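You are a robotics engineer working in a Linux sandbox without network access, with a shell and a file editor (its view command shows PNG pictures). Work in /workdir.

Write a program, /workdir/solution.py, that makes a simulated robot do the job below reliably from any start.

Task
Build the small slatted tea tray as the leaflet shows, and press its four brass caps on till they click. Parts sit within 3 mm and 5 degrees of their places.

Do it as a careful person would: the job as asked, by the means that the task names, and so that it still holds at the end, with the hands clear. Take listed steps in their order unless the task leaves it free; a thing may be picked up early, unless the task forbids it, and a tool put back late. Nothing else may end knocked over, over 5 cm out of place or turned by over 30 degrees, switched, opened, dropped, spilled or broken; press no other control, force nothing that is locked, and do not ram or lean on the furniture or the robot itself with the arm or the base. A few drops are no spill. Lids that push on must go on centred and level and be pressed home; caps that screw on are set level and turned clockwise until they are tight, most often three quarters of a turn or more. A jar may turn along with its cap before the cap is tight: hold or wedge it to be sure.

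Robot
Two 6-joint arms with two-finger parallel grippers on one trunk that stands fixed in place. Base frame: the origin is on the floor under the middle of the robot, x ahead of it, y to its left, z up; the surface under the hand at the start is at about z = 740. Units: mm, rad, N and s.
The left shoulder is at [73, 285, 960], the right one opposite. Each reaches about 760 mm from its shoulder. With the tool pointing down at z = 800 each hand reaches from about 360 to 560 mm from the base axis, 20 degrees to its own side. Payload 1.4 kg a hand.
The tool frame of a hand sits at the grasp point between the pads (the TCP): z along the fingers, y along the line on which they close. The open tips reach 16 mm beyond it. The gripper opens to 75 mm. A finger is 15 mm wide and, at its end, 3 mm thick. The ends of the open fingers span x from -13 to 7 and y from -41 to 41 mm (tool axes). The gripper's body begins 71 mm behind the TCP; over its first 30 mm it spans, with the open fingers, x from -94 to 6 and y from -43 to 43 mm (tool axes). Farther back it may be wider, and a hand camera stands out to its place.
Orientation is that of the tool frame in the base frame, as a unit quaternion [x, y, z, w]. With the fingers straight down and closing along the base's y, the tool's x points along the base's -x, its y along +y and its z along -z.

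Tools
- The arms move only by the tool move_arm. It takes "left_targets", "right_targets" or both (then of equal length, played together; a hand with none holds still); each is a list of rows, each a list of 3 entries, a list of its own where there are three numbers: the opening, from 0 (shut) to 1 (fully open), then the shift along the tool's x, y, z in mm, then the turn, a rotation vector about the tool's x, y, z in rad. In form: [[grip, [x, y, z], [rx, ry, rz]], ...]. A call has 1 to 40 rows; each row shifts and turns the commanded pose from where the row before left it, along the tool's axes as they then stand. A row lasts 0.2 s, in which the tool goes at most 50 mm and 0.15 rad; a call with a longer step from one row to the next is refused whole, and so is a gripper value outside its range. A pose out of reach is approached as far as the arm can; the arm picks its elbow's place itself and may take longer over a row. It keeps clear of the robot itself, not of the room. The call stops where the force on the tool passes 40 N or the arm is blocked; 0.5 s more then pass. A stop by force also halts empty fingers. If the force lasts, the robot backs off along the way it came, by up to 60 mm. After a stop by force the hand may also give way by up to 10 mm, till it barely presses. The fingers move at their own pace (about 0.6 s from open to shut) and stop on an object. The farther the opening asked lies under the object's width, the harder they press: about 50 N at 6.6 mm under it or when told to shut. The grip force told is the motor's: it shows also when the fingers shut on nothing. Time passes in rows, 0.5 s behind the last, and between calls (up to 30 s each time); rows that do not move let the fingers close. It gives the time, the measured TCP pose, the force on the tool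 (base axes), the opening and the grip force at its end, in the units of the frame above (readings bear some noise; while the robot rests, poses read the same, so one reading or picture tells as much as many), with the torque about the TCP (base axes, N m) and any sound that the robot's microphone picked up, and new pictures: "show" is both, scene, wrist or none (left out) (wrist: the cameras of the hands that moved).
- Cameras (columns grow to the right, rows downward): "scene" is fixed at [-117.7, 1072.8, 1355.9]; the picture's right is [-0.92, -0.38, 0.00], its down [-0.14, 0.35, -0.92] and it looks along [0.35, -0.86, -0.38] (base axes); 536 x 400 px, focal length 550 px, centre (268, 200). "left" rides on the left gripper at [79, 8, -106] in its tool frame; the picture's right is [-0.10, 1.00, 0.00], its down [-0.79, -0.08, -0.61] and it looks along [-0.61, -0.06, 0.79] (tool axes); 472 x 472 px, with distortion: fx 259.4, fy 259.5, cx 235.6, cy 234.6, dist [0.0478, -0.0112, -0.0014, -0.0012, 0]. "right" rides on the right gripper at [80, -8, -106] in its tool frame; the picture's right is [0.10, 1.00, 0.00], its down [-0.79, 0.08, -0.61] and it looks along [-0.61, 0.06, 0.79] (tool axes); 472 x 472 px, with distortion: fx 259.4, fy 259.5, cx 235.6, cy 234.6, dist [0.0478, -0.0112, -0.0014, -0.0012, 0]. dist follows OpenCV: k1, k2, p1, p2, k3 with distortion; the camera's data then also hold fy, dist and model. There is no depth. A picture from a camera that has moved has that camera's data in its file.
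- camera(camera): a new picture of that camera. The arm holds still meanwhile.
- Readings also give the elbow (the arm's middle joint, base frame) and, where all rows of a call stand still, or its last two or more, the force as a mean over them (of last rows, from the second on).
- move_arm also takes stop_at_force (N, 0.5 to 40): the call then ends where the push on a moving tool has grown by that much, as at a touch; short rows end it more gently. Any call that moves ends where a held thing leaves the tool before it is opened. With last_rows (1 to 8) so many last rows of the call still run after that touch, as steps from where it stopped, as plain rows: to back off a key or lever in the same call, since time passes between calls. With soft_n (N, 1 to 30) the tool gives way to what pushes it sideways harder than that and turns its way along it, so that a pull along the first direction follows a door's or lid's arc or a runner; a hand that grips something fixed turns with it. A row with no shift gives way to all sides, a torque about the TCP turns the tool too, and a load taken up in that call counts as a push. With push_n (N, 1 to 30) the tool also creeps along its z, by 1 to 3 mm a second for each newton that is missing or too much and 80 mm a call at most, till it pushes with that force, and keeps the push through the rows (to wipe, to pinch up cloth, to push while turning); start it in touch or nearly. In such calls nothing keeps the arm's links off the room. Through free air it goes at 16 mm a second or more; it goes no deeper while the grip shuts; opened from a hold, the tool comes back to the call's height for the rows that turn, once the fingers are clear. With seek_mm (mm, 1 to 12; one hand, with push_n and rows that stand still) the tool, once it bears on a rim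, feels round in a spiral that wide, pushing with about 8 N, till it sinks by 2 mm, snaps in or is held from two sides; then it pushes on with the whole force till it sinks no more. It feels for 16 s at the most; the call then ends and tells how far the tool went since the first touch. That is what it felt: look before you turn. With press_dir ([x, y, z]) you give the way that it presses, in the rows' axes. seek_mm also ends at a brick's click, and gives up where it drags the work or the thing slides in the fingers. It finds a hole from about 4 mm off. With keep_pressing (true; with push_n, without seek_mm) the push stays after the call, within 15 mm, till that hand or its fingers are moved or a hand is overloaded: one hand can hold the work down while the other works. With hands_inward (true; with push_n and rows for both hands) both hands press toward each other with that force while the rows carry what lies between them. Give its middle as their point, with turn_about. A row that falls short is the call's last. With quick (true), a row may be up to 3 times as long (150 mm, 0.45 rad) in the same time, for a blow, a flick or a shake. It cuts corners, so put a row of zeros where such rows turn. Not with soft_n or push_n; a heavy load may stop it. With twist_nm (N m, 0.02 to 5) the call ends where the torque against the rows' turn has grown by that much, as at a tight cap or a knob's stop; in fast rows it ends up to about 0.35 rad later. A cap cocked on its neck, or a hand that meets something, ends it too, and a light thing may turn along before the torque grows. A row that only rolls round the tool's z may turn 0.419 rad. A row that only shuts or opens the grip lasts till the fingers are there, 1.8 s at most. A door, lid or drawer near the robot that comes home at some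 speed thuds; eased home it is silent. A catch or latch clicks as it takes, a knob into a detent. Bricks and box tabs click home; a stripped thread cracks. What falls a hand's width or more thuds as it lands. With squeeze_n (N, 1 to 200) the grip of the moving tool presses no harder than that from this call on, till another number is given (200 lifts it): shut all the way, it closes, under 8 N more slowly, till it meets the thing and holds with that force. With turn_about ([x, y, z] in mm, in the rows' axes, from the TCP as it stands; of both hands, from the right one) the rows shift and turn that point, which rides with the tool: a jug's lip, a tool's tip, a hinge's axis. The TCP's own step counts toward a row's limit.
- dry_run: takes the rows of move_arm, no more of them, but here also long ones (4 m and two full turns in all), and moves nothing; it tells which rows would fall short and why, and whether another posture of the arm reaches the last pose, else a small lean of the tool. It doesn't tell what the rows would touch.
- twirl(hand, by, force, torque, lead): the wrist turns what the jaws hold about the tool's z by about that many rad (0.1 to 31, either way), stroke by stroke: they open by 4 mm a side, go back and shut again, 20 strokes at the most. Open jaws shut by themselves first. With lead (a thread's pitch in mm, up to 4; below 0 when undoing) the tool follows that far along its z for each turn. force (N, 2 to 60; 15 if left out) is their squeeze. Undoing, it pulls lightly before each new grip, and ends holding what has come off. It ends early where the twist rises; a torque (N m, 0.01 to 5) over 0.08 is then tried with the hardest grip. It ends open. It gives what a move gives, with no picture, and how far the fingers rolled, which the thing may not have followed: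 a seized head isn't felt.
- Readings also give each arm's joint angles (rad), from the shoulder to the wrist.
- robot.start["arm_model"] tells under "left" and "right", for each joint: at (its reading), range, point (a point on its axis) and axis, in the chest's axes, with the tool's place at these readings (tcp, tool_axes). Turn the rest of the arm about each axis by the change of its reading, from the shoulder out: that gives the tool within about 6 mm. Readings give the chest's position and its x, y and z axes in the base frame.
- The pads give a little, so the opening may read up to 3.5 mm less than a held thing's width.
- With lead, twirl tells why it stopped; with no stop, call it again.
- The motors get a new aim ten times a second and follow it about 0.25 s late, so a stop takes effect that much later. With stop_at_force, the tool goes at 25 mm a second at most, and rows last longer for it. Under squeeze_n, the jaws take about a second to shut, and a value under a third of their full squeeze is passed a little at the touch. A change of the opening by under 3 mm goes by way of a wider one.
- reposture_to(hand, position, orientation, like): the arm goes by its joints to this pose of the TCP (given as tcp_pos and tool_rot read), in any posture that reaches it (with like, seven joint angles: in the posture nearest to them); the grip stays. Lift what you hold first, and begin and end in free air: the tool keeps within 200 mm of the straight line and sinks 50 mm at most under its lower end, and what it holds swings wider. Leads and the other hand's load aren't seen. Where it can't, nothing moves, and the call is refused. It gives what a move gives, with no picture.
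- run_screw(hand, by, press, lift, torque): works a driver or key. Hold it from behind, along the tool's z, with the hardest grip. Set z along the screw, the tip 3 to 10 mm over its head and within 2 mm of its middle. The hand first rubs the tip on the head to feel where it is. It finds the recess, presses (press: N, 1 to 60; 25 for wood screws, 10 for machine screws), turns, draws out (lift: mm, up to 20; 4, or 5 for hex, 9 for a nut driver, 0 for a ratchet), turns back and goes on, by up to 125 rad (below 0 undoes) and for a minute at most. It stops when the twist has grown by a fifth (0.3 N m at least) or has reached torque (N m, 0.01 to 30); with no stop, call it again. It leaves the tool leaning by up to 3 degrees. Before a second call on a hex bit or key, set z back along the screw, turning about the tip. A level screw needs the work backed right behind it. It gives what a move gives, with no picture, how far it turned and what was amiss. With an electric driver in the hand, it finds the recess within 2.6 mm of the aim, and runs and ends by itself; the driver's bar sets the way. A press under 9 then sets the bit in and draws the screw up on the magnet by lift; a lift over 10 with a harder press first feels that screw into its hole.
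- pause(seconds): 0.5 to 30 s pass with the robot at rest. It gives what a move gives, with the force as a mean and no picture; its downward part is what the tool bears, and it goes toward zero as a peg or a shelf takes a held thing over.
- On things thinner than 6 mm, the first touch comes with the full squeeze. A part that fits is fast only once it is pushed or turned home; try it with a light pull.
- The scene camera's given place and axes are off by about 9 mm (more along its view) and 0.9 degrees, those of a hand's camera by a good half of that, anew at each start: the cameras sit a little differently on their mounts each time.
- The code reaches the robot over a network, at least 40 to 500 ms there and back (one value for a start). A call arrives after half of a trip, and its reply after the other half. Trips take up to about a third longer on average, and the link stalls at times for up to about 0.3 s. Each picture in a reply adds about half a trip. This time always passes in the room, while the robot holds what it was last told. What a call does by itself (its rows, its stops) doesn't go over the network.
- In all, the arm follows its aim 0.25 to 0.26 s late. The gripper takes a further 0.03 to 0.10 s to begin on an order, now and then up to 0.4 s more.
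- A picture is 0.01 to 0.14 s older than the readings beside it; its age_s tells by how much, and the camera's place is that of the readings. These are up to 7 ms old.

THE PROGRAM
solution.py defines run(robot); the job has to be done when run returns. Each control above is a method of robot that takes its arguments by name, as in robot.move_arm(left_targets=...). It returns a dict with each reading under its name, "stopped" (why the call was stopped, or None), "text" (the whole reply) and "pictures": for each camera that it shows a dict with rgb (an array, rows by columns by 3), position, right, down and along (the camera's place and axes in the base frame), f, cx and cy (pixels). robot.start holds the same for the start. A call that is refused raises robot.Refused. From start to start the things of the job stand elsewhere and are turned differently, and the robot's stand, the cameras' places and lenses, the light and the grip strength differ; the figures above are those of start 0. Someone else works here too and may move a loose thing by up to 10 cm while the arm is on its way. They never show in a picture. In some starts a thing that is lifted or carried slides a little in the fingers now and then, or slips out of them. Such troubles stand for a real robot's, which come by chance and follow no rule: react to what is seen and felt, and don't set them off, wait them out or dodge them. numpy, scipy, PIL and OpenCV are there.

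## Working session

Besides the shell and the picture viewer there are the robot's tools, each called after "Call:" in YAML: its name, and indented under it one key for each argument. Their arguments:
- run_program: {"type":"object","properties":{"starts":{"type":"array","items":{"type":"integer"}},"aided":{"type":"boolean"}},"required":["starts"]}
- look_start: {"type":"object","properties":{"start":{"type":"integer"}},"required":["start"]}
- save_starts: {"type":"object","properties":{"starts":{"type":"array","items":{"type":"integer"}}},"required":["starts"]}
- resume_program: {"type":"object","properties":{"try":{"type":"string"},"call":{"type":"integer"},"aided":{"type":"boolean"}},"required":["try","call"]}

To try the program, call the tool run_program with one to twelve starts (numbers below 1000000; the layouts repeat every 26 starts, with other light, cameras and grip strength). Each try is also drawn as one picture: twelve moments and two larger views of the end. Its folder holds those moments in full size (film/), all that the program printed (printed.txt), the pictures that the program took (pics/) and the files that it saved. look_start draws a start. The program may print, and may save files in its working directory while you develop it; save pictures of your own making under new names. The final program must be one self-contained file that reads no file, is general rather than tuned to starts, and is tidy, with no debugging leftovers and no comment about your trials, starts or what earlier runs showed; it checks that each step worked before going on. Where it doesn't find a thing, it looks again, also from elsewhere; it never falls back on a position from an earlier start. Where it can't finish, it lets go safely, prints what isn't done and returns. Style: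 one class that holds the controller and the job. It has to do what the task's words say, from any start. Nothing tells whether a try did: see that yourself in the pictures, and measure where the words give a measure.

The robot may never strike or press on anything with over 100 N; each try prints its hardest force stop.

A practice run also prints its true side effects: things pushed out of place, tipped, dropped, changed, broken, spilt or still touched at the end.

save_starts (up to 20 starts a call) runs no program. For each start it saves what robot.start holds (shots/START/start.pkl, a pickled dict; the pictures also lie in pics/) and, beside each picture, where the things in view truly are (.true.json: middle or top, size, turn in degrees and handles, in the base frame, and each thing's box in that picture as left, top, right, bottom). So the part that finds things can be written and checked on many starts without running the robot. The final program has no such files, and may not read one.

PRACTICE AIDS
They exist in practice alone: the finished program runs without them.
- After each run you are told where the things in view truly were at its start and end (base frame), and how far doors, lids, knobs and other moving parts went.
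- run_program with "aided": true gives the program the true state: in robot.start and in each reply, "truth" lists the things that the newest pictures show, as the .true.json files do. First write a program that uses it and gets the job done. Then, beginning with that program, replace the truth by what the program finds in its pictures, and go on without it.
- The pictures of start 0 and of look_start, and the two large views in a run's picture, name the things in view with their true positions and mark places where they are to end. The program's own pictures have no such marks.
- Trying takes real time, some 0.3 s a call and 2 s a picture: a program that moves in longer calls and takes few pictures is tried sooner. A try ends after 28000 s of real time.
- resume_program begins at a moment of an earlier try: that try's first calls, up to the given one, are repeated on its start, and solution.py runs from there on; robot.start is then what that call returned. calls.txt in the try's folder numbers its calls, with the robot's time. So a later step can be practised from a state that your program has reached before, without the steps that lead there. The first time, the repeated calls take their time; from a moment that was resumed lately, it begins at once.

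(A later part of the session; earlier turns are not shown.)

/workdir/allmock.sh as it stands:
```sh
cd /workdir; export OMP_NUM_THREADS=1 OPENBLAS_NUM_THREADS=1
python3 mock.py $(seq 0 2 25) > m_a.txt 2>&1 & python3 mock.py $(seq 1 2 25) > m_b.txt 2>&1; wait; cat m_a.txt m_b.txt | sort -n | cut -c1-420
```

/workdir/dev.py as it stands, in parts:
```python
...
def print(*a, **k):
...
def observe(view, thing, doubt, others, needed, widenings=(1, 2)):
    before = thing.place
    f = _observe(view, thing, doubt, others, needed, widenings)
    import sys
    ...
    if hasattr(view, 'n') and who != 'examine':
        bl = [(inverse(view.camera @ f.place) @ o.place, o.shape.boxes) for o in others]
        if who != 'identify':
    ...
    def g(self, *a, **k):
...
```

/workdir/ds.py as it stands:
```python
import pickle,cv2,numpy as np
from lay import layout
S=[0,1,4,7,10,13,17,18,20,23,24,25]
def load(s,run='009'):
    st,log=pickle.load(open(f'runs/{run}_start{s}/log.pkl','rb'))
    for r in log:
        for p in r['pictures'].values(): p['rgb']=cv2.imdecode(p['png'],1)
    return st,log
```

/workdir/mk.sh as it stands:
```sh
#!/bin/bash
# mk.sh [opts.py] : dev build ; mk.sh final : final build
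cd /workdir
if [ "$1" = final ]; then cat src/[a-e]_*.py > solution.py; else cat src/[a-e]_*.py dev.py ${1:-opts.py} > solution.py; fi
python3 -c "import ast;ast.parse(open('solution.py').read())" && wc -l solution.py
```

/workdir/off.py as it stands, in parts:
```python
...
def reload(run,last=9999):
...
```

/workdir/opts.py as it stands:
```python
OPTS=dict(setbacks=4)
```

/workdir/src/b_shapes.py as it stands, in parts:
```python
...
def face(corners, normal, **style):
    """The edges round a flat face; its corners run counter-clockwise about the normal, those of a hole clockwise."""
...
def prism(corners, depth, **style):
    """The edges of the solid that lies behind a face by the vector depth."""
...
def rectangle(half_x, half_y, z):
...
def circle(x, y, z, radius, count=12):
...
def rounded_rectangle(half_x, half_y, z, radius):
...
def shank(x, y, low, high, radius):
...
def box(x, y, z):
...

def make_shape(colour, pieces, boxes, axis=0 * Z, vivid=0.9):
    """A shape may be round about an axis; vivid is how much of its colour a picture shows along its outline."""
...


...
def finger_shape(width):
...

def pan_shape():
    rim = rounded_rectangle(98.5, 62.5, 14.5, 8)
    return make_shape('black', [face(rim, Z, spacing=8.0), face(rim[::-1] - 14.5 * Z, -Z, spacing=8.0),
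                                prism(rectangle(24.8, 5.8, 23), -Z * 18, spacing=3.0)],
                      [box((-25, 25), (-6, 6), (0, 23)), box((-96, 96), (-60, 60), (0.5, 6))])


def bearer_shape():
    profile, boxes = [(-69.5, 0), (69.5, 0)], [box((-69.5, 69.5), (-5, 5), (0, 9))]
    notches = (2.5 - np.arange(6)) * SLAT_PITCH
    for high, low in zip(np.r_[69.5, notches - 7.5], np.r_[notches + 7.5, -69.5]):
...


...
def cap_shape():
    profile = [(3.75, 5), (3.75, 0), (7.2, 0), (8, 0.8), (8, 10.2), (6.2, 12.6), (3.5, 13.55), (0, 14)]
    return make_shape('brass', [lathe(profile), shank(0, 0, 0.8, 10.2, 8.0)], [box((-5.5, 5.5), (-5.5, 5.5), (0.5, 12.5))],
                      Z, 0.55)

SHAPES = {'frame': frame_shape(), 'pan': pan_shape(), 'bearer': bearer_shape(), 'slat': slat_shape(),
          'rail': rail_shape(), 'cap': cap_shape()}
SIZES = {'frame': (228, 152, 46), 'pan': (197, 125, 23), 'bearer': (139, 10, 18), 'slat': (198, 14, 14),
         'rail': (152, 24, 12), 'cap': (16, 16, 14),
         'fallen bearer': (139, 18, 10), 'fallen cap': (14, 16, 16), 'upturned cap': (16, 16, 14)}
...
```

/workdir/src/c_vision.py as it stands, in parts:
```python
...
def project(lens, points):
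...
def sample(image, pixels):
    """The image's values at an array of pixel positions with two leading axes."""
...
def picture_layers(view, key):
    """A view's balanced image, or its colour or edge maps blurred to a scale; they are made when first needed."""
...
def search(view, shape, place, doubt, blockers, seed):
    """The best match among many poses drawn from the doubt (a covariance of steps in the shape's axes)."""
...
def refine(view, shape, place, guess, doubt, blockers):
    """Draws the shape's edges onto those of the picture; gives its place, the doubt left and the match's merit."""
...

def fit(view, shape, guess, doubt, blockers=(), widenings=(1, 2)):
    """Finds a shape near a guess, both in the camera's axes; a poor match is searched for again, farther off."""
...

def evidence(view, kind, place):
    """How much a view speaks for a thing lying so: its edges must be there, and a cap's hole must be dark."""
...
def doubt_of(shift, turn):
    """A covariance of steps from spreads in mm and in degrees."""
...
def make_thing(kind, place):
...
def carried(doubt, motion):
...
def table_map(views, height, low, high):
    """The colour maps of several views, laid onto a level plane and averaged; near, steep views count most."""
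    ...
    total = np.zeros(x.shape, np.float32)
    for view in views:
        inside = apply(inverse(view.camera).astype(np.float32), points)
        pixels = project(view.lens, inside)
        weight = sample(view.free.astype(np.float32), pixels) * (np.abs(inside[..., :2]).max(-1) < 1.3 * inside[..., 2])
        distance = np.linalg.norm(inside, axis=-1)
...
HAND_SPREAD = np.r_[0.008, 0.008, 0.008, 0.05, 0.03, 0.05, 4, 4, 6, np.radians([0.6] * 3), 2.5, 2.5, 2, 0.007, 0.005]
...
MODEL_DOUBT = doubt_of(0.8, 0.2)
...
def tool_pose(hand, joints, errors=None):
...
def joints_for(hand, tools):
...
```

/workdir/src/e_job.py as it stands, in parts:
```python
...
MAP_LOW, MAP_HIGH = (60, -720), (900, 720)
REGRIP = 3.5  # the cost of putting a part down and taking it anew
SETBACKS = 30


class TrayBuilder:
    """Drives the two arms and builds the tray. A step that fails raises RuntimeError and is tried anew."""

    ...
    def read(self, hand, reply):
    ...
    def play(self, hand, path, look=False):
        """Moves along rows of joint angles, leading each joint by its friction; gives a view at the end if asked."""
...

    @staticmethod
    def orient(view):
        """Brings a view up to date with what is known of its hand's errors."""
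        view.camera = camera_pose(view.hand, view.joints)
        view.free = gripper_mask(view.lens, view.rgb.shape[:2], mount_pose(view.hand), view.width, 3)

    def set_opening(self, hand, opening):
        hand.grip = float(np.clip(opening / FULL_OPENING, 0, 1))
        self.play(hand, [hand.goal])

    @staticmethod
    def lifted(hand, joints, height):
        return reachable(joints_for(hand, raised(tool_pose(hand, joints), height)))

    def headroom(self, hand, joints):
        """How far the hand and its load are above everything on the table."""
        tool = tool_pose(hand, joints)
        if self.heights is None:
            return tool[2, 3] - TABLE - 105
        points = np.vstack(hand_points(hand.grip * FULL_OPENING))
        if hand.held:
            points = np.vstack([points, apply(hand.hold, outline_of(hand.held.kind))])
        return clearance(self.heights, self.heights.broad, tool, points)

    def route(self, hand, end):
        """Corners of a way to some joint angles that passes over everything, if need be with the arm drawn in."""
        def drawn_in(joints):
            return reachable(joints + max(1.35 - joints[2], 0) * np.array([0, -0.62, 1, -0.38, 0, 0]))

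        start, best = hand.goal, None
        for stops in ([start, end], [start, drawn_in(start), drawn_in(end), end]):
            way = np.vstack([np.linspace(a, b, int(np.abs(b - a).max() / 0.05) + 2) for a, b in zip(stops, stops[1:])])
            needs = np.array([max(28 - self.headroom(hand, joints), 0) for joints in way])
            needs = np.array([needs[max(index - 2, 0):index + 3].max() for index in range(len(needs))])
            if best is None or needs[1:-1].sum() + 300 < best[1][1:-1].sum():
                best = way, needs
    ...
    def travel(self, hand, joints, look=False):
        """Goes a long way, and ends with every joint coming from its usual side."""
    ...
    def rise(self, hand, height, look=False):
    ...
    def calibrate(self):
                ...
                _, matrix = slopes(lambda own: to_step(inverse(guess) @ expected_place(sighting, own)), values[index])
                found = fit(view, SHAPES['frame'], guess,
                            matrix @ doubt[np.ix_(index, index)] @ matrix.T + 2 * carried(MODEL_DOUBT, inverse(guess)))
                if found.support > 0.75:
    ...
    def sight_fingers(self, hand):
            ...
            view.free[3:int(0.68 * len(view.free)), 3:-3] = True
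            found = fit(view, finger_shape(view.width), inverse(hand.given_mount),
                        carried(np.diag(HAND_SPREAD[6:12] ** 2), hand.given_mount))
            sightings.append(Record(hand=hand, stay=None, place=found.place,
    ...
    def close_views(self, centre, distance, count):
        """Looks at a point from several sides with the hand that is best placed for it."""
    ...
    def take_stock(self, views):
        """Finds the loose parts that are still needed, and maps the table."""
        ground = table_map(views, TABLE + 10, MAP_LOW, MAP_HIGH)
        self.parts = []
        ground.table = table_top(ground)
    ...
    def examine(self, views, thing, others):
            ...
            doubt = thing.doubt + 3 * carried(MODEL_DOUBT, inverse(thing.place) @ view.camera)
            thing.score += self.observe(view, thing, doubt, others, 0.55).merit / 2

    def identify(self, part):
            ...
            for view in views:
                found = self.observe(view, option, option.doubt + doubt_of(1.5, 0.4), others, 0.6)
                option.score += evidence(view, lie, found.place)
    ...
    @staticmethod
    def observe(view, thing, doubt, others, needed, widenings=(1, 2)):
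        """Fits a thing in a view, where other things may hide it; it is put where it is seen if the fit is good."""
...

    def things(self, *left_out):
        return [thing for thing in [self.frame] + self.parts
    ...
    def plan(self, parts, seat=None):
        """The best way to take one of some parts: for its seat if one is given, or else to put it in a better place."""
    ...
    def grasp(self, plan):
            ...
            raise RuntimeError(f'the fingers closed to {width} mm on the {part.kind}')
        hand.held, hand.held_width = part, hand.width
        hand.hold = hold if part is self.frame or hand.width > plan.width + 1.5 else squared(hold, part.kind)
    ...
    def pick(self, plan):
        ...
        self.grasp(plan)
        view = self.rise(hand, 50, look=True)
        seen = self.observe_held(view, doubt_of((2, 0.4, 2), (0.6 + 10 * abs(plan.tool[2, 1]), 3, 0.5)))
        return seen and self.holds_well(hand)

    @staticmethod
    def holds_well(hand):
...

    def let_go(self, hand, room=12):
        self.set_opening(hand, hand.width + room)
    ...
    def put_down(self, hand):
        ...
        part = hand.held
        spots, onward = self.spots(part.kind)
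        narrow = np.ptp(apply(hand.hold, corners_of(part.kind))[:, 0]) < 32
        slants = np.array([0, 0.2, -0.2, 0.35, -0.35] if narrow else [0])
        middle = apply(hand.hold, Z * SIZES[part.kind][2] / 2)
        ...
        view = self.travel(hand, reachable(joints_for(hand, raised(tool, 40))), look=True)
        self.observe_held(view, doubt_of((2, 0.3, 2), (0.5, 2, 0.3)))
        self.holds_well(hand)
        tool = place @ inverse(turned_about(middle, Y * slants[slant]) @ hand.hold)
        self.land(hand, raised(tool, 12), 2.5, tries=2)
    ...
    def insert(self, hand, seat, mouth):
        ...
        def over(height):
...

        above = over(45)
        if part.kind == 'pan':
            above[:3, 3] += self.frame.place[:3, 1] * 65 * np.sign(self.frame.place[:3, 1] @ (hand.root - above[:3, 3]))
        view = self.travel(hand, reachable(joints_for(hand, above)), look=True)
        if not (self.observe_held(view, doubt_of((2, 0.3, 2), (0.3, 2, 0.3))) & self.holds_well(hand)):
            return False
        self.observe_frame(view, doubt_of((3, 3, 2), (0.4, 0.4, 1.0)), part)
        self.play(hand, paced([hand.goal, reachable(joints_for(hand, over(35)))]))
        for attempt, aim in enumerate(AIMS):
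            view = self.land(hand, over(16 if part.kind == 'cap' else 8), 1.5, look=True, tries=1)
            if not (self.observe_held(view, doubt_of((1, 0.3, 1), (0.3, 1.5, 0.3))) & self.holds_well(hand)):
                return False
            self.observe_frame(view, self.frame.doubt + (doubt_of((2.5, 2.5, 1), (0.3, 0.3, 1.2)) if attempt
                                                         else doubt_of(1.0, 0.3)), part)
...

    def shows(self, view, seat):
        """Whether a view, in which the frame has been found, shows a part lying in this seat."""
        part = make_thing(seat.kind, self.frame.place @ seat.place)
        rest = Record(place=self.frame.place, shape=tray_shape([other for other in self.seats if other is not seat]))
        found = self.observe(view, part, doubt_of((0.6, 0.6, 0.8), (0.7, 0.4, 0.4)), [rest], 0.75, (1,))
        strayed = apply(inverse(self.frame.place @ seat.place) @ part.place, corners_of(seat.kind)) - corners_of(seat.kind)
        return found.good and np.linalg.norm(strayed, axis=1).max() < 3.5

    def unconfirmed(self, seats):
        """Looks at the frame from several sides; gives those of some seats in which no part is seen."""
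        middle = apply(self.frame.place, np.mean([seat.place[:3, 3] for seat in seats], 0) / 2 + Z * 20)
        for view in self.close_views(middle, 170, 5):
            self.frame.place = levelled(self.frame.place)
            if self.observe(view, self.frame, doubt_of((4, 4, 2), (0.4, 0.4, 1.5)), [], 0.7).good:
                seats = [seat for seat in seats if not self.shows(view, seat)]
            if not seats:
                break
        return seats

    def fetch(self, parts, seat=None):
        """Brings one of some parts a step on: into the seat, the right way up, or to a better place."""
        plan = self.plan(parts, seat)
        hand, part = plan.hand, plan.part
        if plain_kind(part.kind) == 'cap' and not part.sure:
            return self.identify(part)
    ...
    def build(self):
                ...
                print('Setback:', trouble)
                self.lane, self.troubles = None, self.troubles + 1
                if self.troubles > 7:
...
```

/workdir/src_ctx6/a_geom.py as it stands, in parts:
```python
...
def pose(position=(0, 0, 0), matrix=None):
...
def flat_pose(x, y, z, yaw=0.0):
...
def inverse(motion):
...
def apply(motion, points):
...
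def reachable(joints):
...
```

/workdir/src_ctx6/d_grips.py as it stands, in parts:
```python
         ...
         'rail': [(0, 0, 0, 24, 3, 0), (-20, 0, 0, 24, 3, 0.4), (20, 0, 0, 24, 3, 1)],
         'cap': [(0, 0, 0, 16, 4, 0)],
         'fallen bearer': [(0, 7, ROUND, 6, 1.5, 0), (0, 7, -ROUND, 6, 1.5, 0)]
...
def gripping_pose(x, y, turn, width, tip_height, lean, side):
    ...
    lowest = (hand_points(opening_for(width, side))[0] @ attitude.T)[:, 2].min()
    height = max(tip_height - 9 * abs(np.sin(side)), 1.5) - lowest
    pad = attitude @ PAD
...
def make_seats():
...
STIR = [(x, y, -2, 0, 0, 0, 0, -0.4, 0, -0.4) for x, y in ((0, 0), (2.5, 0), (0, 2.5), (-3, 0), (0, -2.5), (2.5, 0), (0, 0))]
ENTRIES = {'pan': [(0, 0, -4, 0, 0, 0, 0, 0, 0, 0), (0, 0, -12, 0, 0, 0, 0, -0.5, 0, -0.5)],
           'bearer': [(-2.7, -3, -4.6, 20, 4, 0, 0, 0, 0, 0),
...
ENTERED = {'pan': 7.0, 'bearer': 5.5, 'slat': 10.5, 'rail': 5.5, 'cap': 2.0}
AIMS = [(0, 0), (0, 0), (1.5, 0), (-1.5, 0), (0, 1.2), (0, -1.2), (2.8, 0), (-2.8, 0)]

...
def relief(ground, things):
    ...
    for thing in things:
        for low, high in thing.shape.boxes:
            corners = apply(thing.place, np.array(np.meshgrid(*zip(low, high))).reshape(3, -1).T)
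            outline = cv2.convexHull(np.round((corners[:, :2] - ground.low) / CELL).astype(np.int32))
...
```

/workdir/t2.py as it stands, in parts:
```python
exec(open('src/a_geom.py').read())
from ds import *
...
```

```bash
cd /workdir && cat > ed.py <<'EOF'
def sub(f,a,b,n=1):
    s=open(f).read();assert s.count(a)>=1,(f,a);assert n==0 or s.count(a)==n,(f,a,s.count(a));open(f,'w').write(s.replace(a,b))
A='src/a_geom.py';C='src/c_vision.py';E='src/e_job.py';B='src/b_shapes.py';G='src/d_grips.py'
def between(f,a,b,new):
    s=open(f).read();i=s.index(a);k=s.index(b,i);open(f,'w').write(s[:i]+new+s[k:])
EOF
python3 - <<'EOF'
from ed import *
between(C,'def fit(view','def evidence','''def fit(view, shape, guess, doubts, blockers=()):
    """Finds a shape near a guess, both in the camera's axes. A poor match is searched for again under the next doubt."""
    telling = np.r_[1, 1, 1, 1 - np.abs(shape.axis)]
    best, bar = None, -1
    for number, doubt in enumerate(doubts):
        doubt, found = doubt * np.outer(telling, telling) + 1e-9 * np.eye(6), Record(place=guess)
        for seed, share in enumerate((1, 0.2)):
            place = search(view, shape, found.place, doubt * share, blockers, 2 * number + seed)
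            found = refine(view, shape, place, guess, doubt, blockers)
            if found.merit - 0.06 * number > bar:
                best, bar = found, found.merit - 0.06 * number
            if best.merit > 0.9:
                return best
    return best


def silhouette(view, thing):
    """The pixels that a thing takes up in a view."""
    points = apply(inverse(view.camera) @ thing.place, np.vstack([thing.shape.pieces[:, :3], *map(box_corners, thing.shape.boxes)]))
    pixels = project(view.lens, points[np.abs(points[:, :2]).max(1) < 1.4 * points[:, 2]])
    mask = np.zeros(view.free.shape, np.uint8)
    if len(pixels):
        cv2.fillConvexPoly(mask, cv2.convexHull(np.round(pixels).astype(np.int32)), 1)
    return cv2.dilate(mask, np.ones((5, 5), np.uint8)) > 0


def dome_shown(view, place):
    """How much of a cap's dome, if one were at this place, shows as brass (0 to 1)."""
    ring = apply(inverse(view.camera) @ place, circle(0, 0, 13.1, 4.5, 16))
    shown = picture_layers(view, ('brass', 0)) * view.free
    return sample(shown, project(view.lens, ring)[None]).mean() * (np.abs(ring[:, :2]).max() < ring[0, 2])


''')
sub(B,'''def make_shape(''','''def box_corners(bounds):
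    return np.array(np.meshgrid(*bounds.T)).reshape(3, -1).T


def make_shape(''')
sub(G,'''        for low, high in thing.shape.boxes:
            corners = apply(thing.place, np.array(np.meshgrid(*zip(low, high))).reshape(3, -1).T)''','''        for bounds in thing.shape.boxes:
            corners = apply(thing.place, box_corners(bounds))''')
between(B,'def pan_shape','def bearer_shape','''def pan_shape():
    rim = rounded_rectangle(98.5, 62.5, 14.5, 8)
    boxes = [box((-25, 25), (-6, 6), (0, 23)), box((-96, 96), (-60, 60), (0.5, 6))]
    for sign in (1, -1):
        boxes += [box((-93, 93), (59 * sign, 62 * sign), (0.5, 14)), box((95 * sign, 98 * sign), (-57, 57), (0.5, 14))]
    return make_shape('black', [face(rim, Z, spacing=8.0), face(rim[::-1] - 14.5 * Z, -Z, spacing=8.0),
                                prism(rectangle(24.8, 5.8, 23), -Z * 18, spacing=3.0)], boxes)


''')
sub(E,'''                found = fit(view, SHAPES['frame'], guess,
                            matrix @ doubt[np.ix_(index, index)] @ matrix.T + 2 * carried(MODEL_DOUBT, inverse(guess)))''',
'''                near = matrix @ doubt[np.ix_(index, index)] @ matrix.T + 2 * carried(MODEL_DOUBT, inverse(guess))
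                found = fit(view, SHAPES['frame'], guess, (near, 2 * near))''')
sub(E,'''            found = fit(view, finger_shape(view.width), inverse(hand.given_mount),
                        carried(np.diag(HAND_SPREAD[6:12] ** 2), hand.given_mount))''','''            near = carried(np.diag(HAND_SPREAD[6:12] ** 2), hand.given_mount)
            found = fit(view, finger_shape(view.width), inverse(hand.given_mount), (near, 2 * near))''')
sub(E,'''        ground = table_map(views, TABLE + 10, MAP_LOW, MAP_HIGH)
''','''        for view in views:
            view.free = view.free & ~silhouette(view, self.frame)
        ground = table_map(views, TABLE + 10, MAP_LOW, MAP_HIGH)
''')
sub(E,"self.observe(view, thing, doubt, others, 0.55)","self.observe(view, thing, (doubt, 2 * doubt), others, 0.55)")
sub(E,'''                found = self.observe(view, option, option.doubt + doubt_of(1.5, 0.4), others, 0.6)''','''                doubt = option.doubt + doubt_of(1.5, 0.4)
                found = self.observe(view, option, (doubt, 2 * doubt), others, 0.6)''')
between(E,'    @staticmethod\n    def observe(','    def things(','''    @staticmethod
    def observe(view, thing, doubts, others, needed, margin=0.0):
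        """Fits a thing in a view, where other things may hide it; it is put where it is seen if the fit is good."""
        guess = inverse(view.camera) @ thing.place
        blockers = [(inverse(thing.place) @ other.place, other.shape.boxes + [[-margin], [margin]]) for other in others]
        found = fit(view, thing.shape, guess, doubts, blockers)
        view.layers = {}
        found.good = found.merit > needed
        if found.good:
            thing.place, thing.doubt = view.camera @ found.place, found.doubt
        return found

    def observe_loose(self, view, thing, doubt):
        if not self.observe(view, thing, (doubt, 2 * doubt), self.things(thing), 0.62).good:
            self.misses.append(thing)
            raise RuntimeError(f'the {thing.kind} is not where it was')

    def observe_frame(self, view, doubt, *others):
        found = self.observe(view, self.frame, (doubt, doubt + PUSHED, doubt + 8 * PUSHED), others, 0.72, 1.0)
        if not found.good and found.seen > 15:
            raise RuntimeError('the frame is not where it was')

    def observe_held(self, view, doubt=SETTLED):
        """Measures how the part sits in the fingers, and tells whether that is well; the doubt is in the tool's axes."""
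        hand, part = view.hand, view.hand.held
        if hand.width < hand.held_width / 2:
            raise RuntimeError(f'the {part.kind} has left the fingers')
        part.place = hand.tool @ hand.hold
        doubts = [doubt + share * SLID for share in ((0, 0.3) if SIZES[part.kind][0] < 30 else (0, 1, 5))]
        found = self.observe(view, part, [carried(doubt, inverse(hand.hold)) for doubt in doubts], [], 0.6)
        hand.hold = inverse(hand.tool) @ part.place
        tips = apply(inverse(hand.hold), hand_points(hand.width)[0])[:, 2].min()
        return found.good and -0.5 < tips < SIZES[part.kind][2] - 3 and abs(hand.hold[1, 2]) < 0.1

''')
sub(E,"SETBACKS = 30\n","""SETBACKS = 30
PUSHED = doubt_of((3, 3, 0.5), (0.1, 0.1, 1.5))  # how the frame may shift on the table
SETTLED = doubt_of((0.5, 0.2, 0.5), (0.2, 1, 0.2))  # how a part may shift in the fingers: as a rule, and when it slides
SLID = doubt_of((3, 0.3, 3), (0.5, 3, 0.5))
""")
between(E,"        view = self.rise(hand, 50, look=True)\n        seen = self.observe_held","    def let_go","""        view = self.rise(hand, 50, look=True)
        return self.observe_held(view, doubt_of((2, 0.4, 2), (0.6 + 10 * abs(plan.tool[2, 1]), 3, 0.5)))

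""")
sub(E,'''        self.observe_held(view, doubt_of((2, 0.3, 2), (0.5, 2, 0.3)))
        self.holds_well(hand)
''','''        self.observe_held(view)
''')
sub(E,"if not (self.observe_held(view, doubt_of((2, 0.3, 2), (0.3, 2, 0.3))) & self.holds_well(hand)):","if not self.observe_held(view):")
sub(E,"if not (self.observe_held(view, doubt_of((1, 0.3, 1), (0.3, 1.5, 0.3))) & self.holds_well(hand)):","if not self.observe_held(view):")
sub(E,"doubt_of((2.5, 2.5, 1), (0.3, 0.3, 1.2)) if attempt","doubt_of((2, 2, 0.5), (0.1, 0.1, 1)) if attempt")
sub(E,"for attempt, aim in enumerate(AIMS):","for attempt, aim in enumerate(AIMS):")
between(E,"    def shows(","    def fetch(",'''    def shows(self, view, seat):
        """Whether a view, in which the frame has been found, shows a part lying in this seat."""
        part = make_thing(seat.kind, self.frame.place @ seat.place)
        if seat.kind == 'cap':
            return dome_shown(view, part.place) > 0.5
        rest = Record(place=self.frame.place, shape=tray_shape([other for other in self.seats if other is not seat]))
        found = self.observe(view, part, [doubt_of((0.6, 0.6, 0.8), (0.7, 0.4, 0.4))], [rest], 0.75)
        strayed = apply(inverse(self.frame.place @ seat.place) @ part.place, corners_of(seat.kind)) - corners_of(seat.kind)
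        return found.good and np.linalg.norm(strayed, axis=1).max() < 3.5

    def unconfirmed(self, seats):
        """Looks at some seats from several sides; gives those in which no part is seen."""
        left = list(seats)
        for seat in seats:
            middle = apply(self.frame.place, seat.place[:3, 3] * (0.6, 0.6, 1))
            for view in self.close_views(middle, 150, 4) if any(seat is other for other in left) else ():
                self.frame.place = levelled(self.frame.place)
                if self.observe(view, self.frame, [doubt_of((4, 4, 2), (0.4, 0.4, 1.5))] * 2, [], 0.7).good:
                    left = [other for other in left if not self.shows(view, other)]
                if not any(seat is other for other in left):
                    break
        return left

''')
# put-down fallback
sub(E,'''        spots, onward = self.spots(part.kind)
        narrow''','''        spots, onward = self.spots(part.kind)
        spots, onward = np.r_[spots, [hand.origin]], np.r_[onward, 70]
        narrow''')
sub(E,"hand.held, hand.held_width = part, hand.width","hand.held, hand.held_width, hand.origin = part, hand.width, part.place")
sub(E,'''                self.lane, self.troubles = None''','''                if self.lane:
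                    self.frame.moves += 1
                self.lane, self.troubles = None''')
sub(G,"'cap': [(0, 0, 0, 16, 4, 0)],","'cap': [(0, 0, 0, 16, 4.8, 0)],")
sub(G,"max(tip_height - 9 * abs(np.sin(side)), 1.5)","max(tip_height - 16 * abs(np.sin(side)), 1.5)")
sub(G,"'pan': [(0, 0, -4, 0, 0, 0, 0, 0, 0, 0), (0, 0, -12, 0, 0, 0, 0, -0.5, 0, -0.5)],","'pan': STIR + [(0, 0, -12, 0, 0, 0, 0, -0.5, 0, -0.5)],")
sub(G,"AIMS = [(0, 0), (0, 0), (1.5, 0), (-1.5, 0), (0, 1.2), (0, -1.2), (2.8, 0), (-2.8, 0)]","AIMS = [(0, 0), (0, 0), (1.8, 0), (-1.8, 0), (0, 1.4), (0, -1.4), (3.3, 0), (-3.3, 0)]")
sub('dev.py',"def observe(view, thing, doubt, others, needed, widenings=(1, 2)):","def observe(view, thing, doubt, others, needed, margin=0.0):")
sub('dev.py',"needed, widenings)","needed, margin)")
sub('dev.py',"o.shape.boxes) for o in others]","o.shape.boxes + [[-margin], [margin]]) for o in others]")
EOF
grep -n "def observe\|holds_well\|def shows" mock.py; sed -n 80,140p mock.py | cut -c1-200; python3 t31.py 025_start22 | tail -1
```

```text
86:    def observe(s,view,thing,doubt,others,needed,widenings=None):
    def take_stock(s,v):
        s.ground=s.robot.g;s.ground.blocked=~s.ground.table;s.parts=[make_thing(plain_kind(p.kind),p.place) for p in s.robot.parts];s.update_heights()
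    def identify(s,part):
        n=len(list(s.close_views(apply(part.place,Z*7),93,4)))
        t=min(s.robot.parts,key=lambda t:np.linalg.norm((t.place-part.place)[:3,3]));part.kind,part.shape,part.place,part.sure=t.kind,t.shape,t.place,True
        if n<4: s.robot.ev.append('NOVIEW')
    def observe(s,view,thing,doubt,others,needed,widenings=None):
        R=s.robot;mid=lambda t:apply(t.place,Z*SIZES[t.kind][2]/2)
        C=[t for t in R.all()+[make_thing(x.kind,R.frame.place@x.place) for x in R.seats if x.filled] if plain_kind(t.kind)==plain_kind(thing.kind)]
        t=min(C,key=lambda t:np.linalg.norm(mid(t)-mid(thing)));good=np.linalg.norm(mid(t)-mid(thing))<12
        e=visible_edges(view,thing.shape,inverse(view.camera)@thing.place,[(inverse(thing.place)@o.place,o.shape.boxes) for o in others]);n=e.weight@e.outline
        if n<(0 if 'cap' in thing.kind else 30 if thing is s.frame else 15): R.ev.append(f'BLIND:{thing.kind}{n:.0f}@{view.hand.tool[2,3]-TABLE:.0f}')
        if good and t.kind==thing.kind and len(GRIPS[t.kind].turns)<3: thing.place=min(t.place@GRIPS[t.kind].turns,key=lambda p:abs(p-thing.place)[:3,:3].sum())
        return Record(good=good,merit=float(good),seen=n)
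    def pick(s,plan):
        A=plan.tool[:3,:3];side=abs(np.degrees(np.arcsin(A[2,1])));s.robot.what=plan.part.kind[0]+plan.hand.name[0].upper()+(f'{plan.costs.min():.0f}' if plan.costs.min()>5 else '')+('' if plan.direct
        s.robot.ev.append(s.robot.what);return super().pick(plan)
    def drag(s,plan):
        s.robot.what='drag';s.robot.ev.append(f'DRAG{plan.hand.name[0].upper()}{plan.goal[:2,3].astype(int).tolist()}{np.degrees(heading(inverse(s.frame.place)@plan.goal)):.0f}'.replace(' ',''));super
if __name__=='__main__':
  for i in map(int,sys.argv[1:]) if len(sys.argv)>1 else range(26):
    t0=time.time();R=Fake(i);R.what='';j=Mock(R);out=[];print=lambda *a:out.append(' '.join(map(str,a)))
    try: j.build()
    except Exception: out.append(traceback.format_exc()[-500:])
    del print;print(i,f'{R.t:.0f}s {R.calls}c {time.time()-t0:.0f}cpu',R.worst,*R.ev,'|',*[o for o in out if 'built' not in o][:3],flush=True)
22 missed [] extra [] {'pan': 0.77, 'slat': 0.91, 'rail': 1.02, 'bearer': 0.95, 'cap': 0.7}
```

```bash
cd /workdir && sed -i 's/def observe(s,view,thing,doubt,others,needed,widenings=None):/def observe(s,view,thing,doubt,others,needed,margin=0):/; s/^    def pick(s,plan):/    def shows(s,view,seat): return any(x.filled and np.allclose(x.place,seat.place) for x in s.robot.seats)\n    def pick(s,plan):/' mock.py && cat > t32.py <<'EOF'
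exec(open('off.py').read())
seats=make_seats();yes=[];no=[]
for run in ('025_start8','025_start22'):
    j,V=reload(run);errs=[]
    for f in j.fits:
        v=V[f.n]
        if f.kind=='frame' and f.merit>0.75 and f.who!='examine' and f.filled[10]:
            for s in seats[11:]:
                P=f.place@s.place;c=apply(P,Z*7);u=project(v.lens,apply(inverse(v.camera),c))
                if not(10<u[0]<460 and 10<u[1]<350 and v.free[int(u[1]),int(u[0])]): continue
                t=[t for t in v.truth if 'cap' in t['name'] and np.linalg.norm(c-t['centre'])<6]
                (yes if t else no).append(round(float(dome_shown(v,P)),2))
            v.layers={}
    # held caps again
    hold=None
    for f in j.fits:
        v=V[f.n]
        if f.kind=='cap' and f.who=='observe_held':
            h=v.hand;h.tool=tool_pose(h,v.joints);h.width=h.held_width=v.width
            first=f.doubt[4,4]>0.002
            if first: h.held=make_thing('cap',f.before);h.hold=inverse(h.tool)@f.before
            ok=j.observe_held(v,doubt_of((2,.4,2),(.6,3,.5))) if first else j.observe_held(v)
            ff=[g for g in j.fits if g.n==f.n and g.kind=='frame']
            if ff:
                c=apply(h.held.place,Z*7);t=min([t for t in v.truth if 'cap' in t['name']],key=lambda t:np.linalg.norm(c-t['centre']))
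                tf=[t for t in v.truth if 'frame' in t['name']][0];Tt=flat_pose(*tf['centre'],np.radians(tf['yaw']))@pose((0,0,-33))
                ef=apply(ff[0].place,Z*33)-tf['centre']
                errs.append(np.r_[f.n,ok,h.tool[:3,:3].T@(c-t['centre']-ef),h.tool[:3,:3].T@(apply(f.place,Z*7)-t['centre']-ef)])
            elif errs: print(np.mean(errs,0),len(errs));errs=[]
    print(np.mean(errs,0))
print(sorted(yes)[::3]);print(sorted(no)[-15:])
EOF
python3 t32.py; python3 t11.py 0 1 4 7 10 13 17 18 20 23 24 25 023_start5 024_start6 025_start2 025_start8 | cut -c1-230
```

```text
[117.     1.    -0.47   1.49   0.75  -0.91   1.63   1.11] 9
[160.5    0.62  -2.1    0.97  -0.28  -4.44   1.22   2.52] 8
[169.5    1.    -1.66   0.49   0.26  -2.52   0.57   1.22] 2
[186.5    1.    -1.08   0.27   1.6   -1.84   0.37   2.51] 2
[193.5    1.    -0.69   0.04   0.67  -2.08   0.22   2.32]
[168.5    1.    -1.18   0.26   0.57  -2.08   0.17   1.78] 6
[180.5    1.    -1.2    0.97   1.82  -1.98   1.14   2.91] 2
[197.     1.    -0.29   0.85   0.26  -0.89   1.12   1.  ] 9
[233.5    1.    -0.37   0.2   -1.24  -1.34   0.31   0.05] 2
[240.5    1.    -0.71   1.34   0.75  -2.17   1.56   2.74]
[0.12, 0.32, 0.38, 0.47, 0.51, 0.66, 0.73, 0.77, 0.81, 0.82, 0.84, 0.84, 0.85, 0.86, 0.89, 0.91, 0.99, 1.0]
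[0.14, 0.15, 0.15, 0.16, 0.19, 0.2, 0.21, 0.21, 0.23, 0.23, 0.24, 0.27, 0.27, 0.27, 0.31]
0 missed [] extra [] {'pan': 0.92, 'slat': 0.9, 'rail': 0.94, 'bearer': 0.89, 'cap': 0.67}
1 missed [] extra [] {'pan': 0.95, 'slat': 0.95, 'rail': 0.9, 'bearer': 0.86, 'cap': 0.8}
4 missed [] extra [] {'pan': 0.89, 'slat': 0.94, 'rail': 0.98, 'cap': 0.79, 'bearer': 0.83}
7 missed [] extra [] {'pan': 0.92, 'slat': 0.95, 'rail': 1.03, 'cap': 0.8, 'bearer': 0.81}
10 missed [] extra [] {'pan': 0.86, 'slat': 0.89, 'cap': 0.79, 'rail': 0.95, 'bearer': 0.76}
13 missed [] extra [] {'pan': 0.78, 'slat': 0.93, 'rail': 0.83, 'bearer': 0.95, 'cap': 0.72}
17 missed [] extra [] {'pan': 0.87, 'slat': 0.97, 'cap': 0.78, 'rail': 0.91, 'bearer': 0.92}
18 missed [] extra [] {'pan': 0.92, 'slat': 1.04, 'rail': 0.65, 'bearer': 0.89, 'cap': 0.63}
20 missed [('tray slat', [734.0, 388.0, 747.0])] extra [('slat', [748.0, 392.0, 734.0], 0.91)] {'pan': 0.94, 'slat': 1.02, 'rail': 0.94, 'bearer': 0.93, 'cap': 0.76}
23 missed [] extra [] {'pan': 0.95, 'slat': 1.02, 'rail': 0.97, 'bearer': 0.92, 'cap': 0.81}
24 missed [] extra [] {'pan': 0.92, 'slat': 0.98, 'rail': 1.02, 'cap': 0.66, 'bearer': 0.83}
25 missed [] extra [] {'pan': 0.95, 'slat': 0.77, 'rail': 0.96, 'bearer': 0.87, 'cap': 0.83}
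5 missed [] extra [('slat', [170.0, 246.0, 747.0], 0.94)] {'pan': 0.84, 'slat': 0.92, 'rail': 0.85, 'cap': 0.69, 'bearer': 0.86}
6 missed [] extra [('cap', [243.0, -407.0, 749.0], 0.67)] {'pan': 0.84, 'slat': 0.93, 'rail': 0.88, 'bearer': 0.82, 'cap': 0.7}
2 missed [] extra [] {'pan': 0.9, 'slat': 0.94, 'rail': 0.97, 'bearer': 0.78, 'cap': 0.78}
8 missed [] extra [] {'pan': 0.75, 'slat': 1.01, 'rail': 1.0, 'bearer': 0.92, 'cap': 0.75}
```

```bash
cd /workdir && python3 - <<'EOF'
from ed import *
sub(B,"(7.2, 0), (8, 0.8)","(6.9, 0), (8, 1.1)");sub(B,"shank(0, 0, 0.8,","shank(0, 0, 1.1,")
sub(E,"dome_shown(view, part.place) > 0.5","dome_shown(view, part.place) > 0.45")
s=open('t32.py').read().replace("seats=make_seats();","seats=make_seats();_fit=fit;M=[]\ndef fit(*a):\n    f=_fit(*a);M.append(round(float(f.merit),2));return f\n")+"print(M)\n"
open('t32.py','w').write(s)
EOF
python3 t32.py; ./allmock.sh | cut -c1-200
```

```text
[117.     1.     0.7    1.42  -0.87  -0.91   1.63   1.11] 9
[160.5    0.62  -1.66   1.    -0.79  -4.44   1.22   2.52] 8
[169.5    1.    -1.38   0.47   0.01  -2.52   0.57   1.22] 2
[186.5    1.    -0.83   0.24   1.32  -1.84   0.37   2.51] 2
[193.5    1.    -0.18  -0.03   0.1   -2.08   0.22   2.32]
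[168.5    1.    -0.84   0.28   0.16  -2.08   0.17   1.78] 6
[180.5    1.    -0.91   0.93   1.46  -1.98   1.14   2.91] 2
[197.     1.    -0.11   0.83   0.17  -0.89   1.12   1.  ] 9
[233.5    1.    -0.07   0.17  -1.59  -1.34   0.31   0.05] 2
[240.5    1.    -0.2    1.26   0.11  -2.17   1.56   2.74]
[0.12, 0.32, 0.38, 0.47, 0.51, 0.66, 0.73, 0.77, 0.81, 0.82, 0.84, 0.84, 0.85, 0.86, 0.89, 0.91, 0.99, 1.0]
[0.14, 0.15, 0.15, 0.16, 0.19, 0.2, 0.21, 0.21, 0.23, 0.23, 0.24, 0.27, 0.27, 0.27, 0.31]
[1.0, 0.97, 0.9, 0.86, 0.84, 0.87, 0.78, 0.76, 0.8, 0.82, 0.99, 1.0, 0.91, 0.77, 0.72, 0.62, 0.6, 0.58, 0.56, 0.62, 0.96, 0.95, 0.83, 0.97, 0.85, 0.98, 0.96, 0.96, 0.94, 1.0, 0.93, 0.9, 0.89, 0.88, 0.96, 0.97, 0.97, 0.95, 0.72, 0.89, 0.9, 0.88, 0.89, 0.9, 0.8, 0.79, 0.95, 0.91, 0.84, 0.89, 0.9, 0.93, 0.86, 0.84, 0.9, 0.87, 0.9, 0.93, 0.91, 0.8, 1.0, 0.9, 0.84]bash: ./allmock.sh: Permission denied
```

```bash
cd /workdir && python3 - <<'EOF'
from ed import *
sub(E,'''        doubts = [doubt + share * SLID for share in ((0, 0.3) if SIZES[part.kind][0] < 30 else (0, 1, 5))]
        found = self.observe(view, part, [carried(doubt, inverse(hand.hold)) for doubt in doubts], [], 0.6)''','''        shares, needed = ((0, 0.3), 0.45) if plain_kind(part.kind) == 'cap' else ((0, 1, 5), 0.6)
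        found = self.observe(view, part, [carried(doubt + share * SLID, inverse(hand.hold)) for share in shares], [], needed)''')
EOF
bash allmock.sh | cut -c1-180; echo "OPTS=dict(setbacks=5)" > opts.py; ./mk.sh
```

```text
0 609s 271c 6cpu (17, 'sL') pR BLIND:frame27@77 bR bL sR sR sR sR sL sL rR rR cR cR cR cR |
1 717s 308c 22cpu (5, 'bL13s32') cL> cR> DRAGL[450,15]19 pR bL bL13s32 sL sL sL sL sL sL rR rR cR cL cR cR |
2 622s 273c 6cpu (18, 'pR') pR BLIND:frame27@77 bL bL sL sL sL sL sL sL rR rR cR cL cL cR |
3 638s 283c 6cpu (12, 'sR') pR bL> bR bL7s24 sR sR sR sR sR sR rR rR cR cR cR cR |
4 698s 297c 14cpu (13, 'pR') cL> DRAGR[382,13]3 pR BLIND:frame0@114 BLIND:frame2@77 bL bL sL sL sL sL sL sL rR rR cL cR cL cR |
5 728s 275c 4cpu (19, 'pR') pR bL bL sL sL sL sL sL | Setback: no slat is in sight Setback: no slat is in sight Setback: no slat is in sight
6 1027s 391c 7cpu (17, 'sR') pR bL bL sR sL sL sL sL sL rL rR cL cR cR | Setback: no cap is in sight Setback: no cap is in sight Setback: no cap is in sight
7 655s 286c 10cpu (7, 'sL26s48') pR bL bL sL sL sL sL sL sL26s48 SCRAPEsL26s48 sL rR rL cR cL cR cL |
8 618s 269c 5cpu (19, 'pR') pR bL bL sL sL sL sL sL sL rR rR cR cR cR cR |
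9 607s 272c 7cpu (17, 'pR') pR BLIND:frame0@114 bL bL sR sL sL sL sL sL rR rR cR cR cR cR |
10 624s 273c 6cpu (19, 'pR') pR bL bL sL sR sR sR sL sL rR rR cR cL cR cR |
11 668s 295c 6cpu (12, 'sR') pR bL> bR bL12> bR sR sR sR sR sR sR rR rR cR cR cR cR |
12 623s 271c 6cpu (5, 'rR') pR bL bL sL sR sL sL sL sR rR rR SCRAPErR cR cR cR cR |
13 644s 274c 6cpu (18, 'pR') pR BLIND:frame27@77 bL bL sL sL sL sL sL sL rL rR cL cR cL cR |
14 690s 294c 12cpu (18, 'pR') sL> DRAGL[384,31]-24 pR BLIND:frame27@77 bL bL sL sL sL sL sL sL rR rR cL cR cR cR |
15 703s 318c 25cpu (17, 'pR') cL> cR> cR> DRAGR[377,-69]2 pR BLIND:frame0@114 bL bL sL sL sL sL sL sL rR rR cR cL cR cR |
16 650s 280c 9cpu (15, 'pR') DRAGL[397,15]4 pR bLs24 bL8s32 sL sL sL sL sL sL rR rR cR cR cR cR |
17 767s 343c 30cpu (6, 'bL11>s24') cL> sL> sL> cL> DRAGL[369,-4]-6 pR bL9s32 bL11>s24 SCRAPEbL11>s24 bL sL sL sL sL sL sL rR rR cR cL cL cR12s32 |
18 708s 310c 12cpu (8, 'fRT') rL> DRAGR[399,-48]12 pR bL bL sL sL sL sL sL sL rL rR cL cR cR fRT cR |
19 649s 273c 6cpu (16, 'sL') pR BLIND:frame27@77 bL bL sL sL sL sL sL sL rR rR cR cL cR cR |
20 686s 296c 10cpu (18, 'pR') DRAGL[438,41]3 pR BLIND:frame27@77 bL bL sL sL sL sL sL sL10s32 rR rR> rL cR cL cL cR |
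21 647s 272c 8cpu (12, 'bL10s24') pR bL bL10s24 sR sR sL sL sL sL rR rR cR cR cR cR |
22 615s 271c 7cpu (16, 'sL') pR BLIND:frame0@114 bL bL sL sL sL sL sL sL rR rR cR cL cR cR |
23 685s 296c 13cpu (17, 'pR') cL> DRAGL[448,-18]4 pR BLIND:frame0@114 bL bR6s24 sL sL sL sL sL sL rR rR cR cL cL cR |
24 846s 351c 10cpu (-1, 'fRT') pR BLIND:frame27@77 bL bL sL sR sL sL sL sL rR rL cR uRT fRT cL fRT cR fR5>T fRT cR |
25 621s 271c 5cpu (16, 'sL') pR bR bL sR sR sR sR sR sL rR rR cR cR cR cR |
2004 solution.py
```

```bash
cd /workdir && python3 - <<'EOF'
from ed import *
between(E,"        above = over(45)\n","        self.play(hand, paced([hand.goal, reachable(joints_for(hand, over(35)))]))","""        aside = self.frame.place[:3, 1] * 65 * (part.kind == 'pan')  # the pan would hide the frame from the camera
        for offset in sorted((aside, -aside), key=lambda offset: offset @ (over(0)[:3, 3] - hand.root)):
            view = self.travel(hand, reachable(joints_for(hand, pose(offset) @ over(45))), look=True)
            if not self.observe_held(view):
                return False
            if self.observe_frame(view, doubt_of((3, 3, 2), (0.4, 0.4, 1.0)), part) > 20:
                break
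""")
sub(E,"""            raise RuntimeError('the frame is not where it was')
""","""            raise RuntimeError('the frame is not where it was')
        return found.seen
""")
sub(E,"""    def observe_frame(self, view, doubt, *others):
""","""    def observe_frame(self, view, doubt, *others):
        \"\"\"Finds the frame anew, and tells how much of its outline is in sight.\"\"\"
""")
EOF
python3 mock.py 4 9 15 22 | cut -c1-180; ./mk.sh; free -m | head -2
```

```text
4 701s 298c 13cpu (13, 'pR') cL> DRAGR[382,13]3 pR BLIND:frame0@114 BLIND:frame23@114 BLIND:frame2@77 bL bL sL sL sL sL sL sL rR rR cL cR cL cR |
9 611s 273c 6cpu (17, 'pR') pR BLIND:frame0@114 BLIND:frame4@114 bL bL sR sL sL sL sL sL rR rR cR cR cR cR |
15 706s 319c 20cpu (17, 'pR') cL> cR> cR> DRAGR[377,-69]2 pR BLIND:frame0@114 BLIND:frame4@114 bL bL sL sL sL sL sL sL rR rR cR cL cR cR |
22 618s 272c 5cpu (16, 'sL') pR BLIND:frame0@114 BLIND:frame3@106 bL bL sL sL sL sL sL sL rR rR cR cL cR cR |
2006 solution.py
               total        used        free      shared  buff/cache   available
Mem:            3984         365        3278          13         567        3618
```

```bash
cd /workdir && sed -n '/INSERT pan/,/MARK pan/p' runs/025_start22/log.txt | cut -c1-160; python3 mont.py 2 0.6 runs/025_start22/v05{4,5}.jpg
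```

```text
[90 273s] INSERT pan [0.  0.  7.5] q [0.82, 0.89, 1.22, 1.02, 0.0, 0.68]
[91 280s]   v54 held pan mer 0.93 sup 0.92 col 0.85 n 43 moved [-0.2  0.  -0. ] [-0.1  0.4 -0.3] sd [0.3 0.1 0.1] | err [-0.5  1.4  0.5] 
[91 280s]   v54 frame frame mer 0.95 sup 0.93 col 0.85 n 43 moved [ 2.4  1.1 -0.3] [ 0.2 -0.1  0.3] sd [0.3 0.5 0.7] | err [-1.4  0.2  0.6] 
[94 284s]   v55 held pan mer 0.88 sup 0.93 col 0.71 n 43 moved [0.4 0.1 0.1] [ 0.  -0.4  0.2] sd [0.2 0.1 0.1] | err [-0.1  0.1  1.1] 
[94 284s]   v55 frame frame mer 0.88 sup 0.89 col 0.65 n 49 moved [ 0.8 -0.9  0.4] [-0.1  0.6 -0.2] sd [0.3 0.1 0.1] | err [-0.4  1.2  1.1] 
[96 288s]   enter pan #0 shift [ 0.2 -2.2] depth 13.9 F [1. 0. 1.]
[97 290s]   release at [-0.1  1.9  1.3] [  25.5    1.9 -178. ]
[99 293s]   v56 frame frame mer 1.00 sup 1.00 col 0.95 n 47 moved [-2.1  1.2  1.5] [ 0.2 -0.4  0.1] sd [0.2 0.1 0.1] | err [-0.7 -1.   2.5] 
[99 293s]   v56 shows pan mer 0.88 sup 0.83 col 1.00 n 21 moved [-0.3 -0.  -0.3] [ 0. -0. -0.] sd [0.4 0.3 0.7] | err [-0.8 -1.3  2.2] 
[99 293s]   shows pan [0.  0.  7.5] True
[99 293s] MARK pan [0.  0.  7.5] True
```

View /workdir/v/a.png

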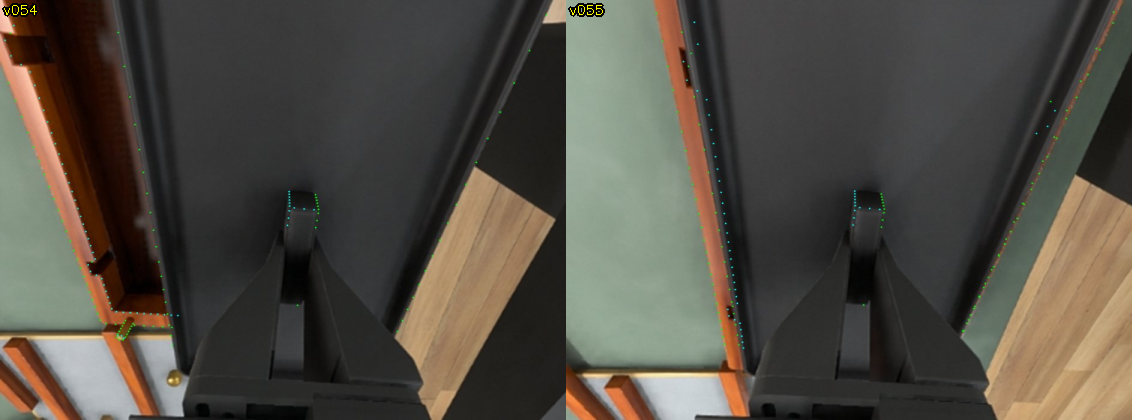

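```bash
cd /workdir && python3 - <<'EOF'
from ed import *
sub(E,"aside = self.frame.place[:3, 1] * 65 * (part.kind == 'pan')","aside = over(0)[:3, 1] * 65 * (part.kind == 'pan')")
EOF
python3 mock.py 4 9 15 22 | cut -c1-180; ./mk.sh
```

```text
4 701s 298c 13cpu (13, 'pR') cL> DRAGR[382,13]3 pR BLIND:frame0@114 BLIND:frame23@114 BLIND:frame2@77 bL bL sL sL sL sL sL sL rR rR cL cR cL cR |
9 607s 272c 6cpu (17, 'pR') pR bL bL sR sL sL sL sL sL rR rR cR cR cR cR |
15 703s 318c 20cpu (17, 'pR') cL> cR> cR> DRAGR[377,-69]2 pR bL bL sL sL sL sL sL sL rR rR cR cL cR cR |
22 614s 271c 6cpu (16, 'sL') pR bL bL sL sL sL sL sL sL rR rR cR cL cR cR |
2006 solution.py
```

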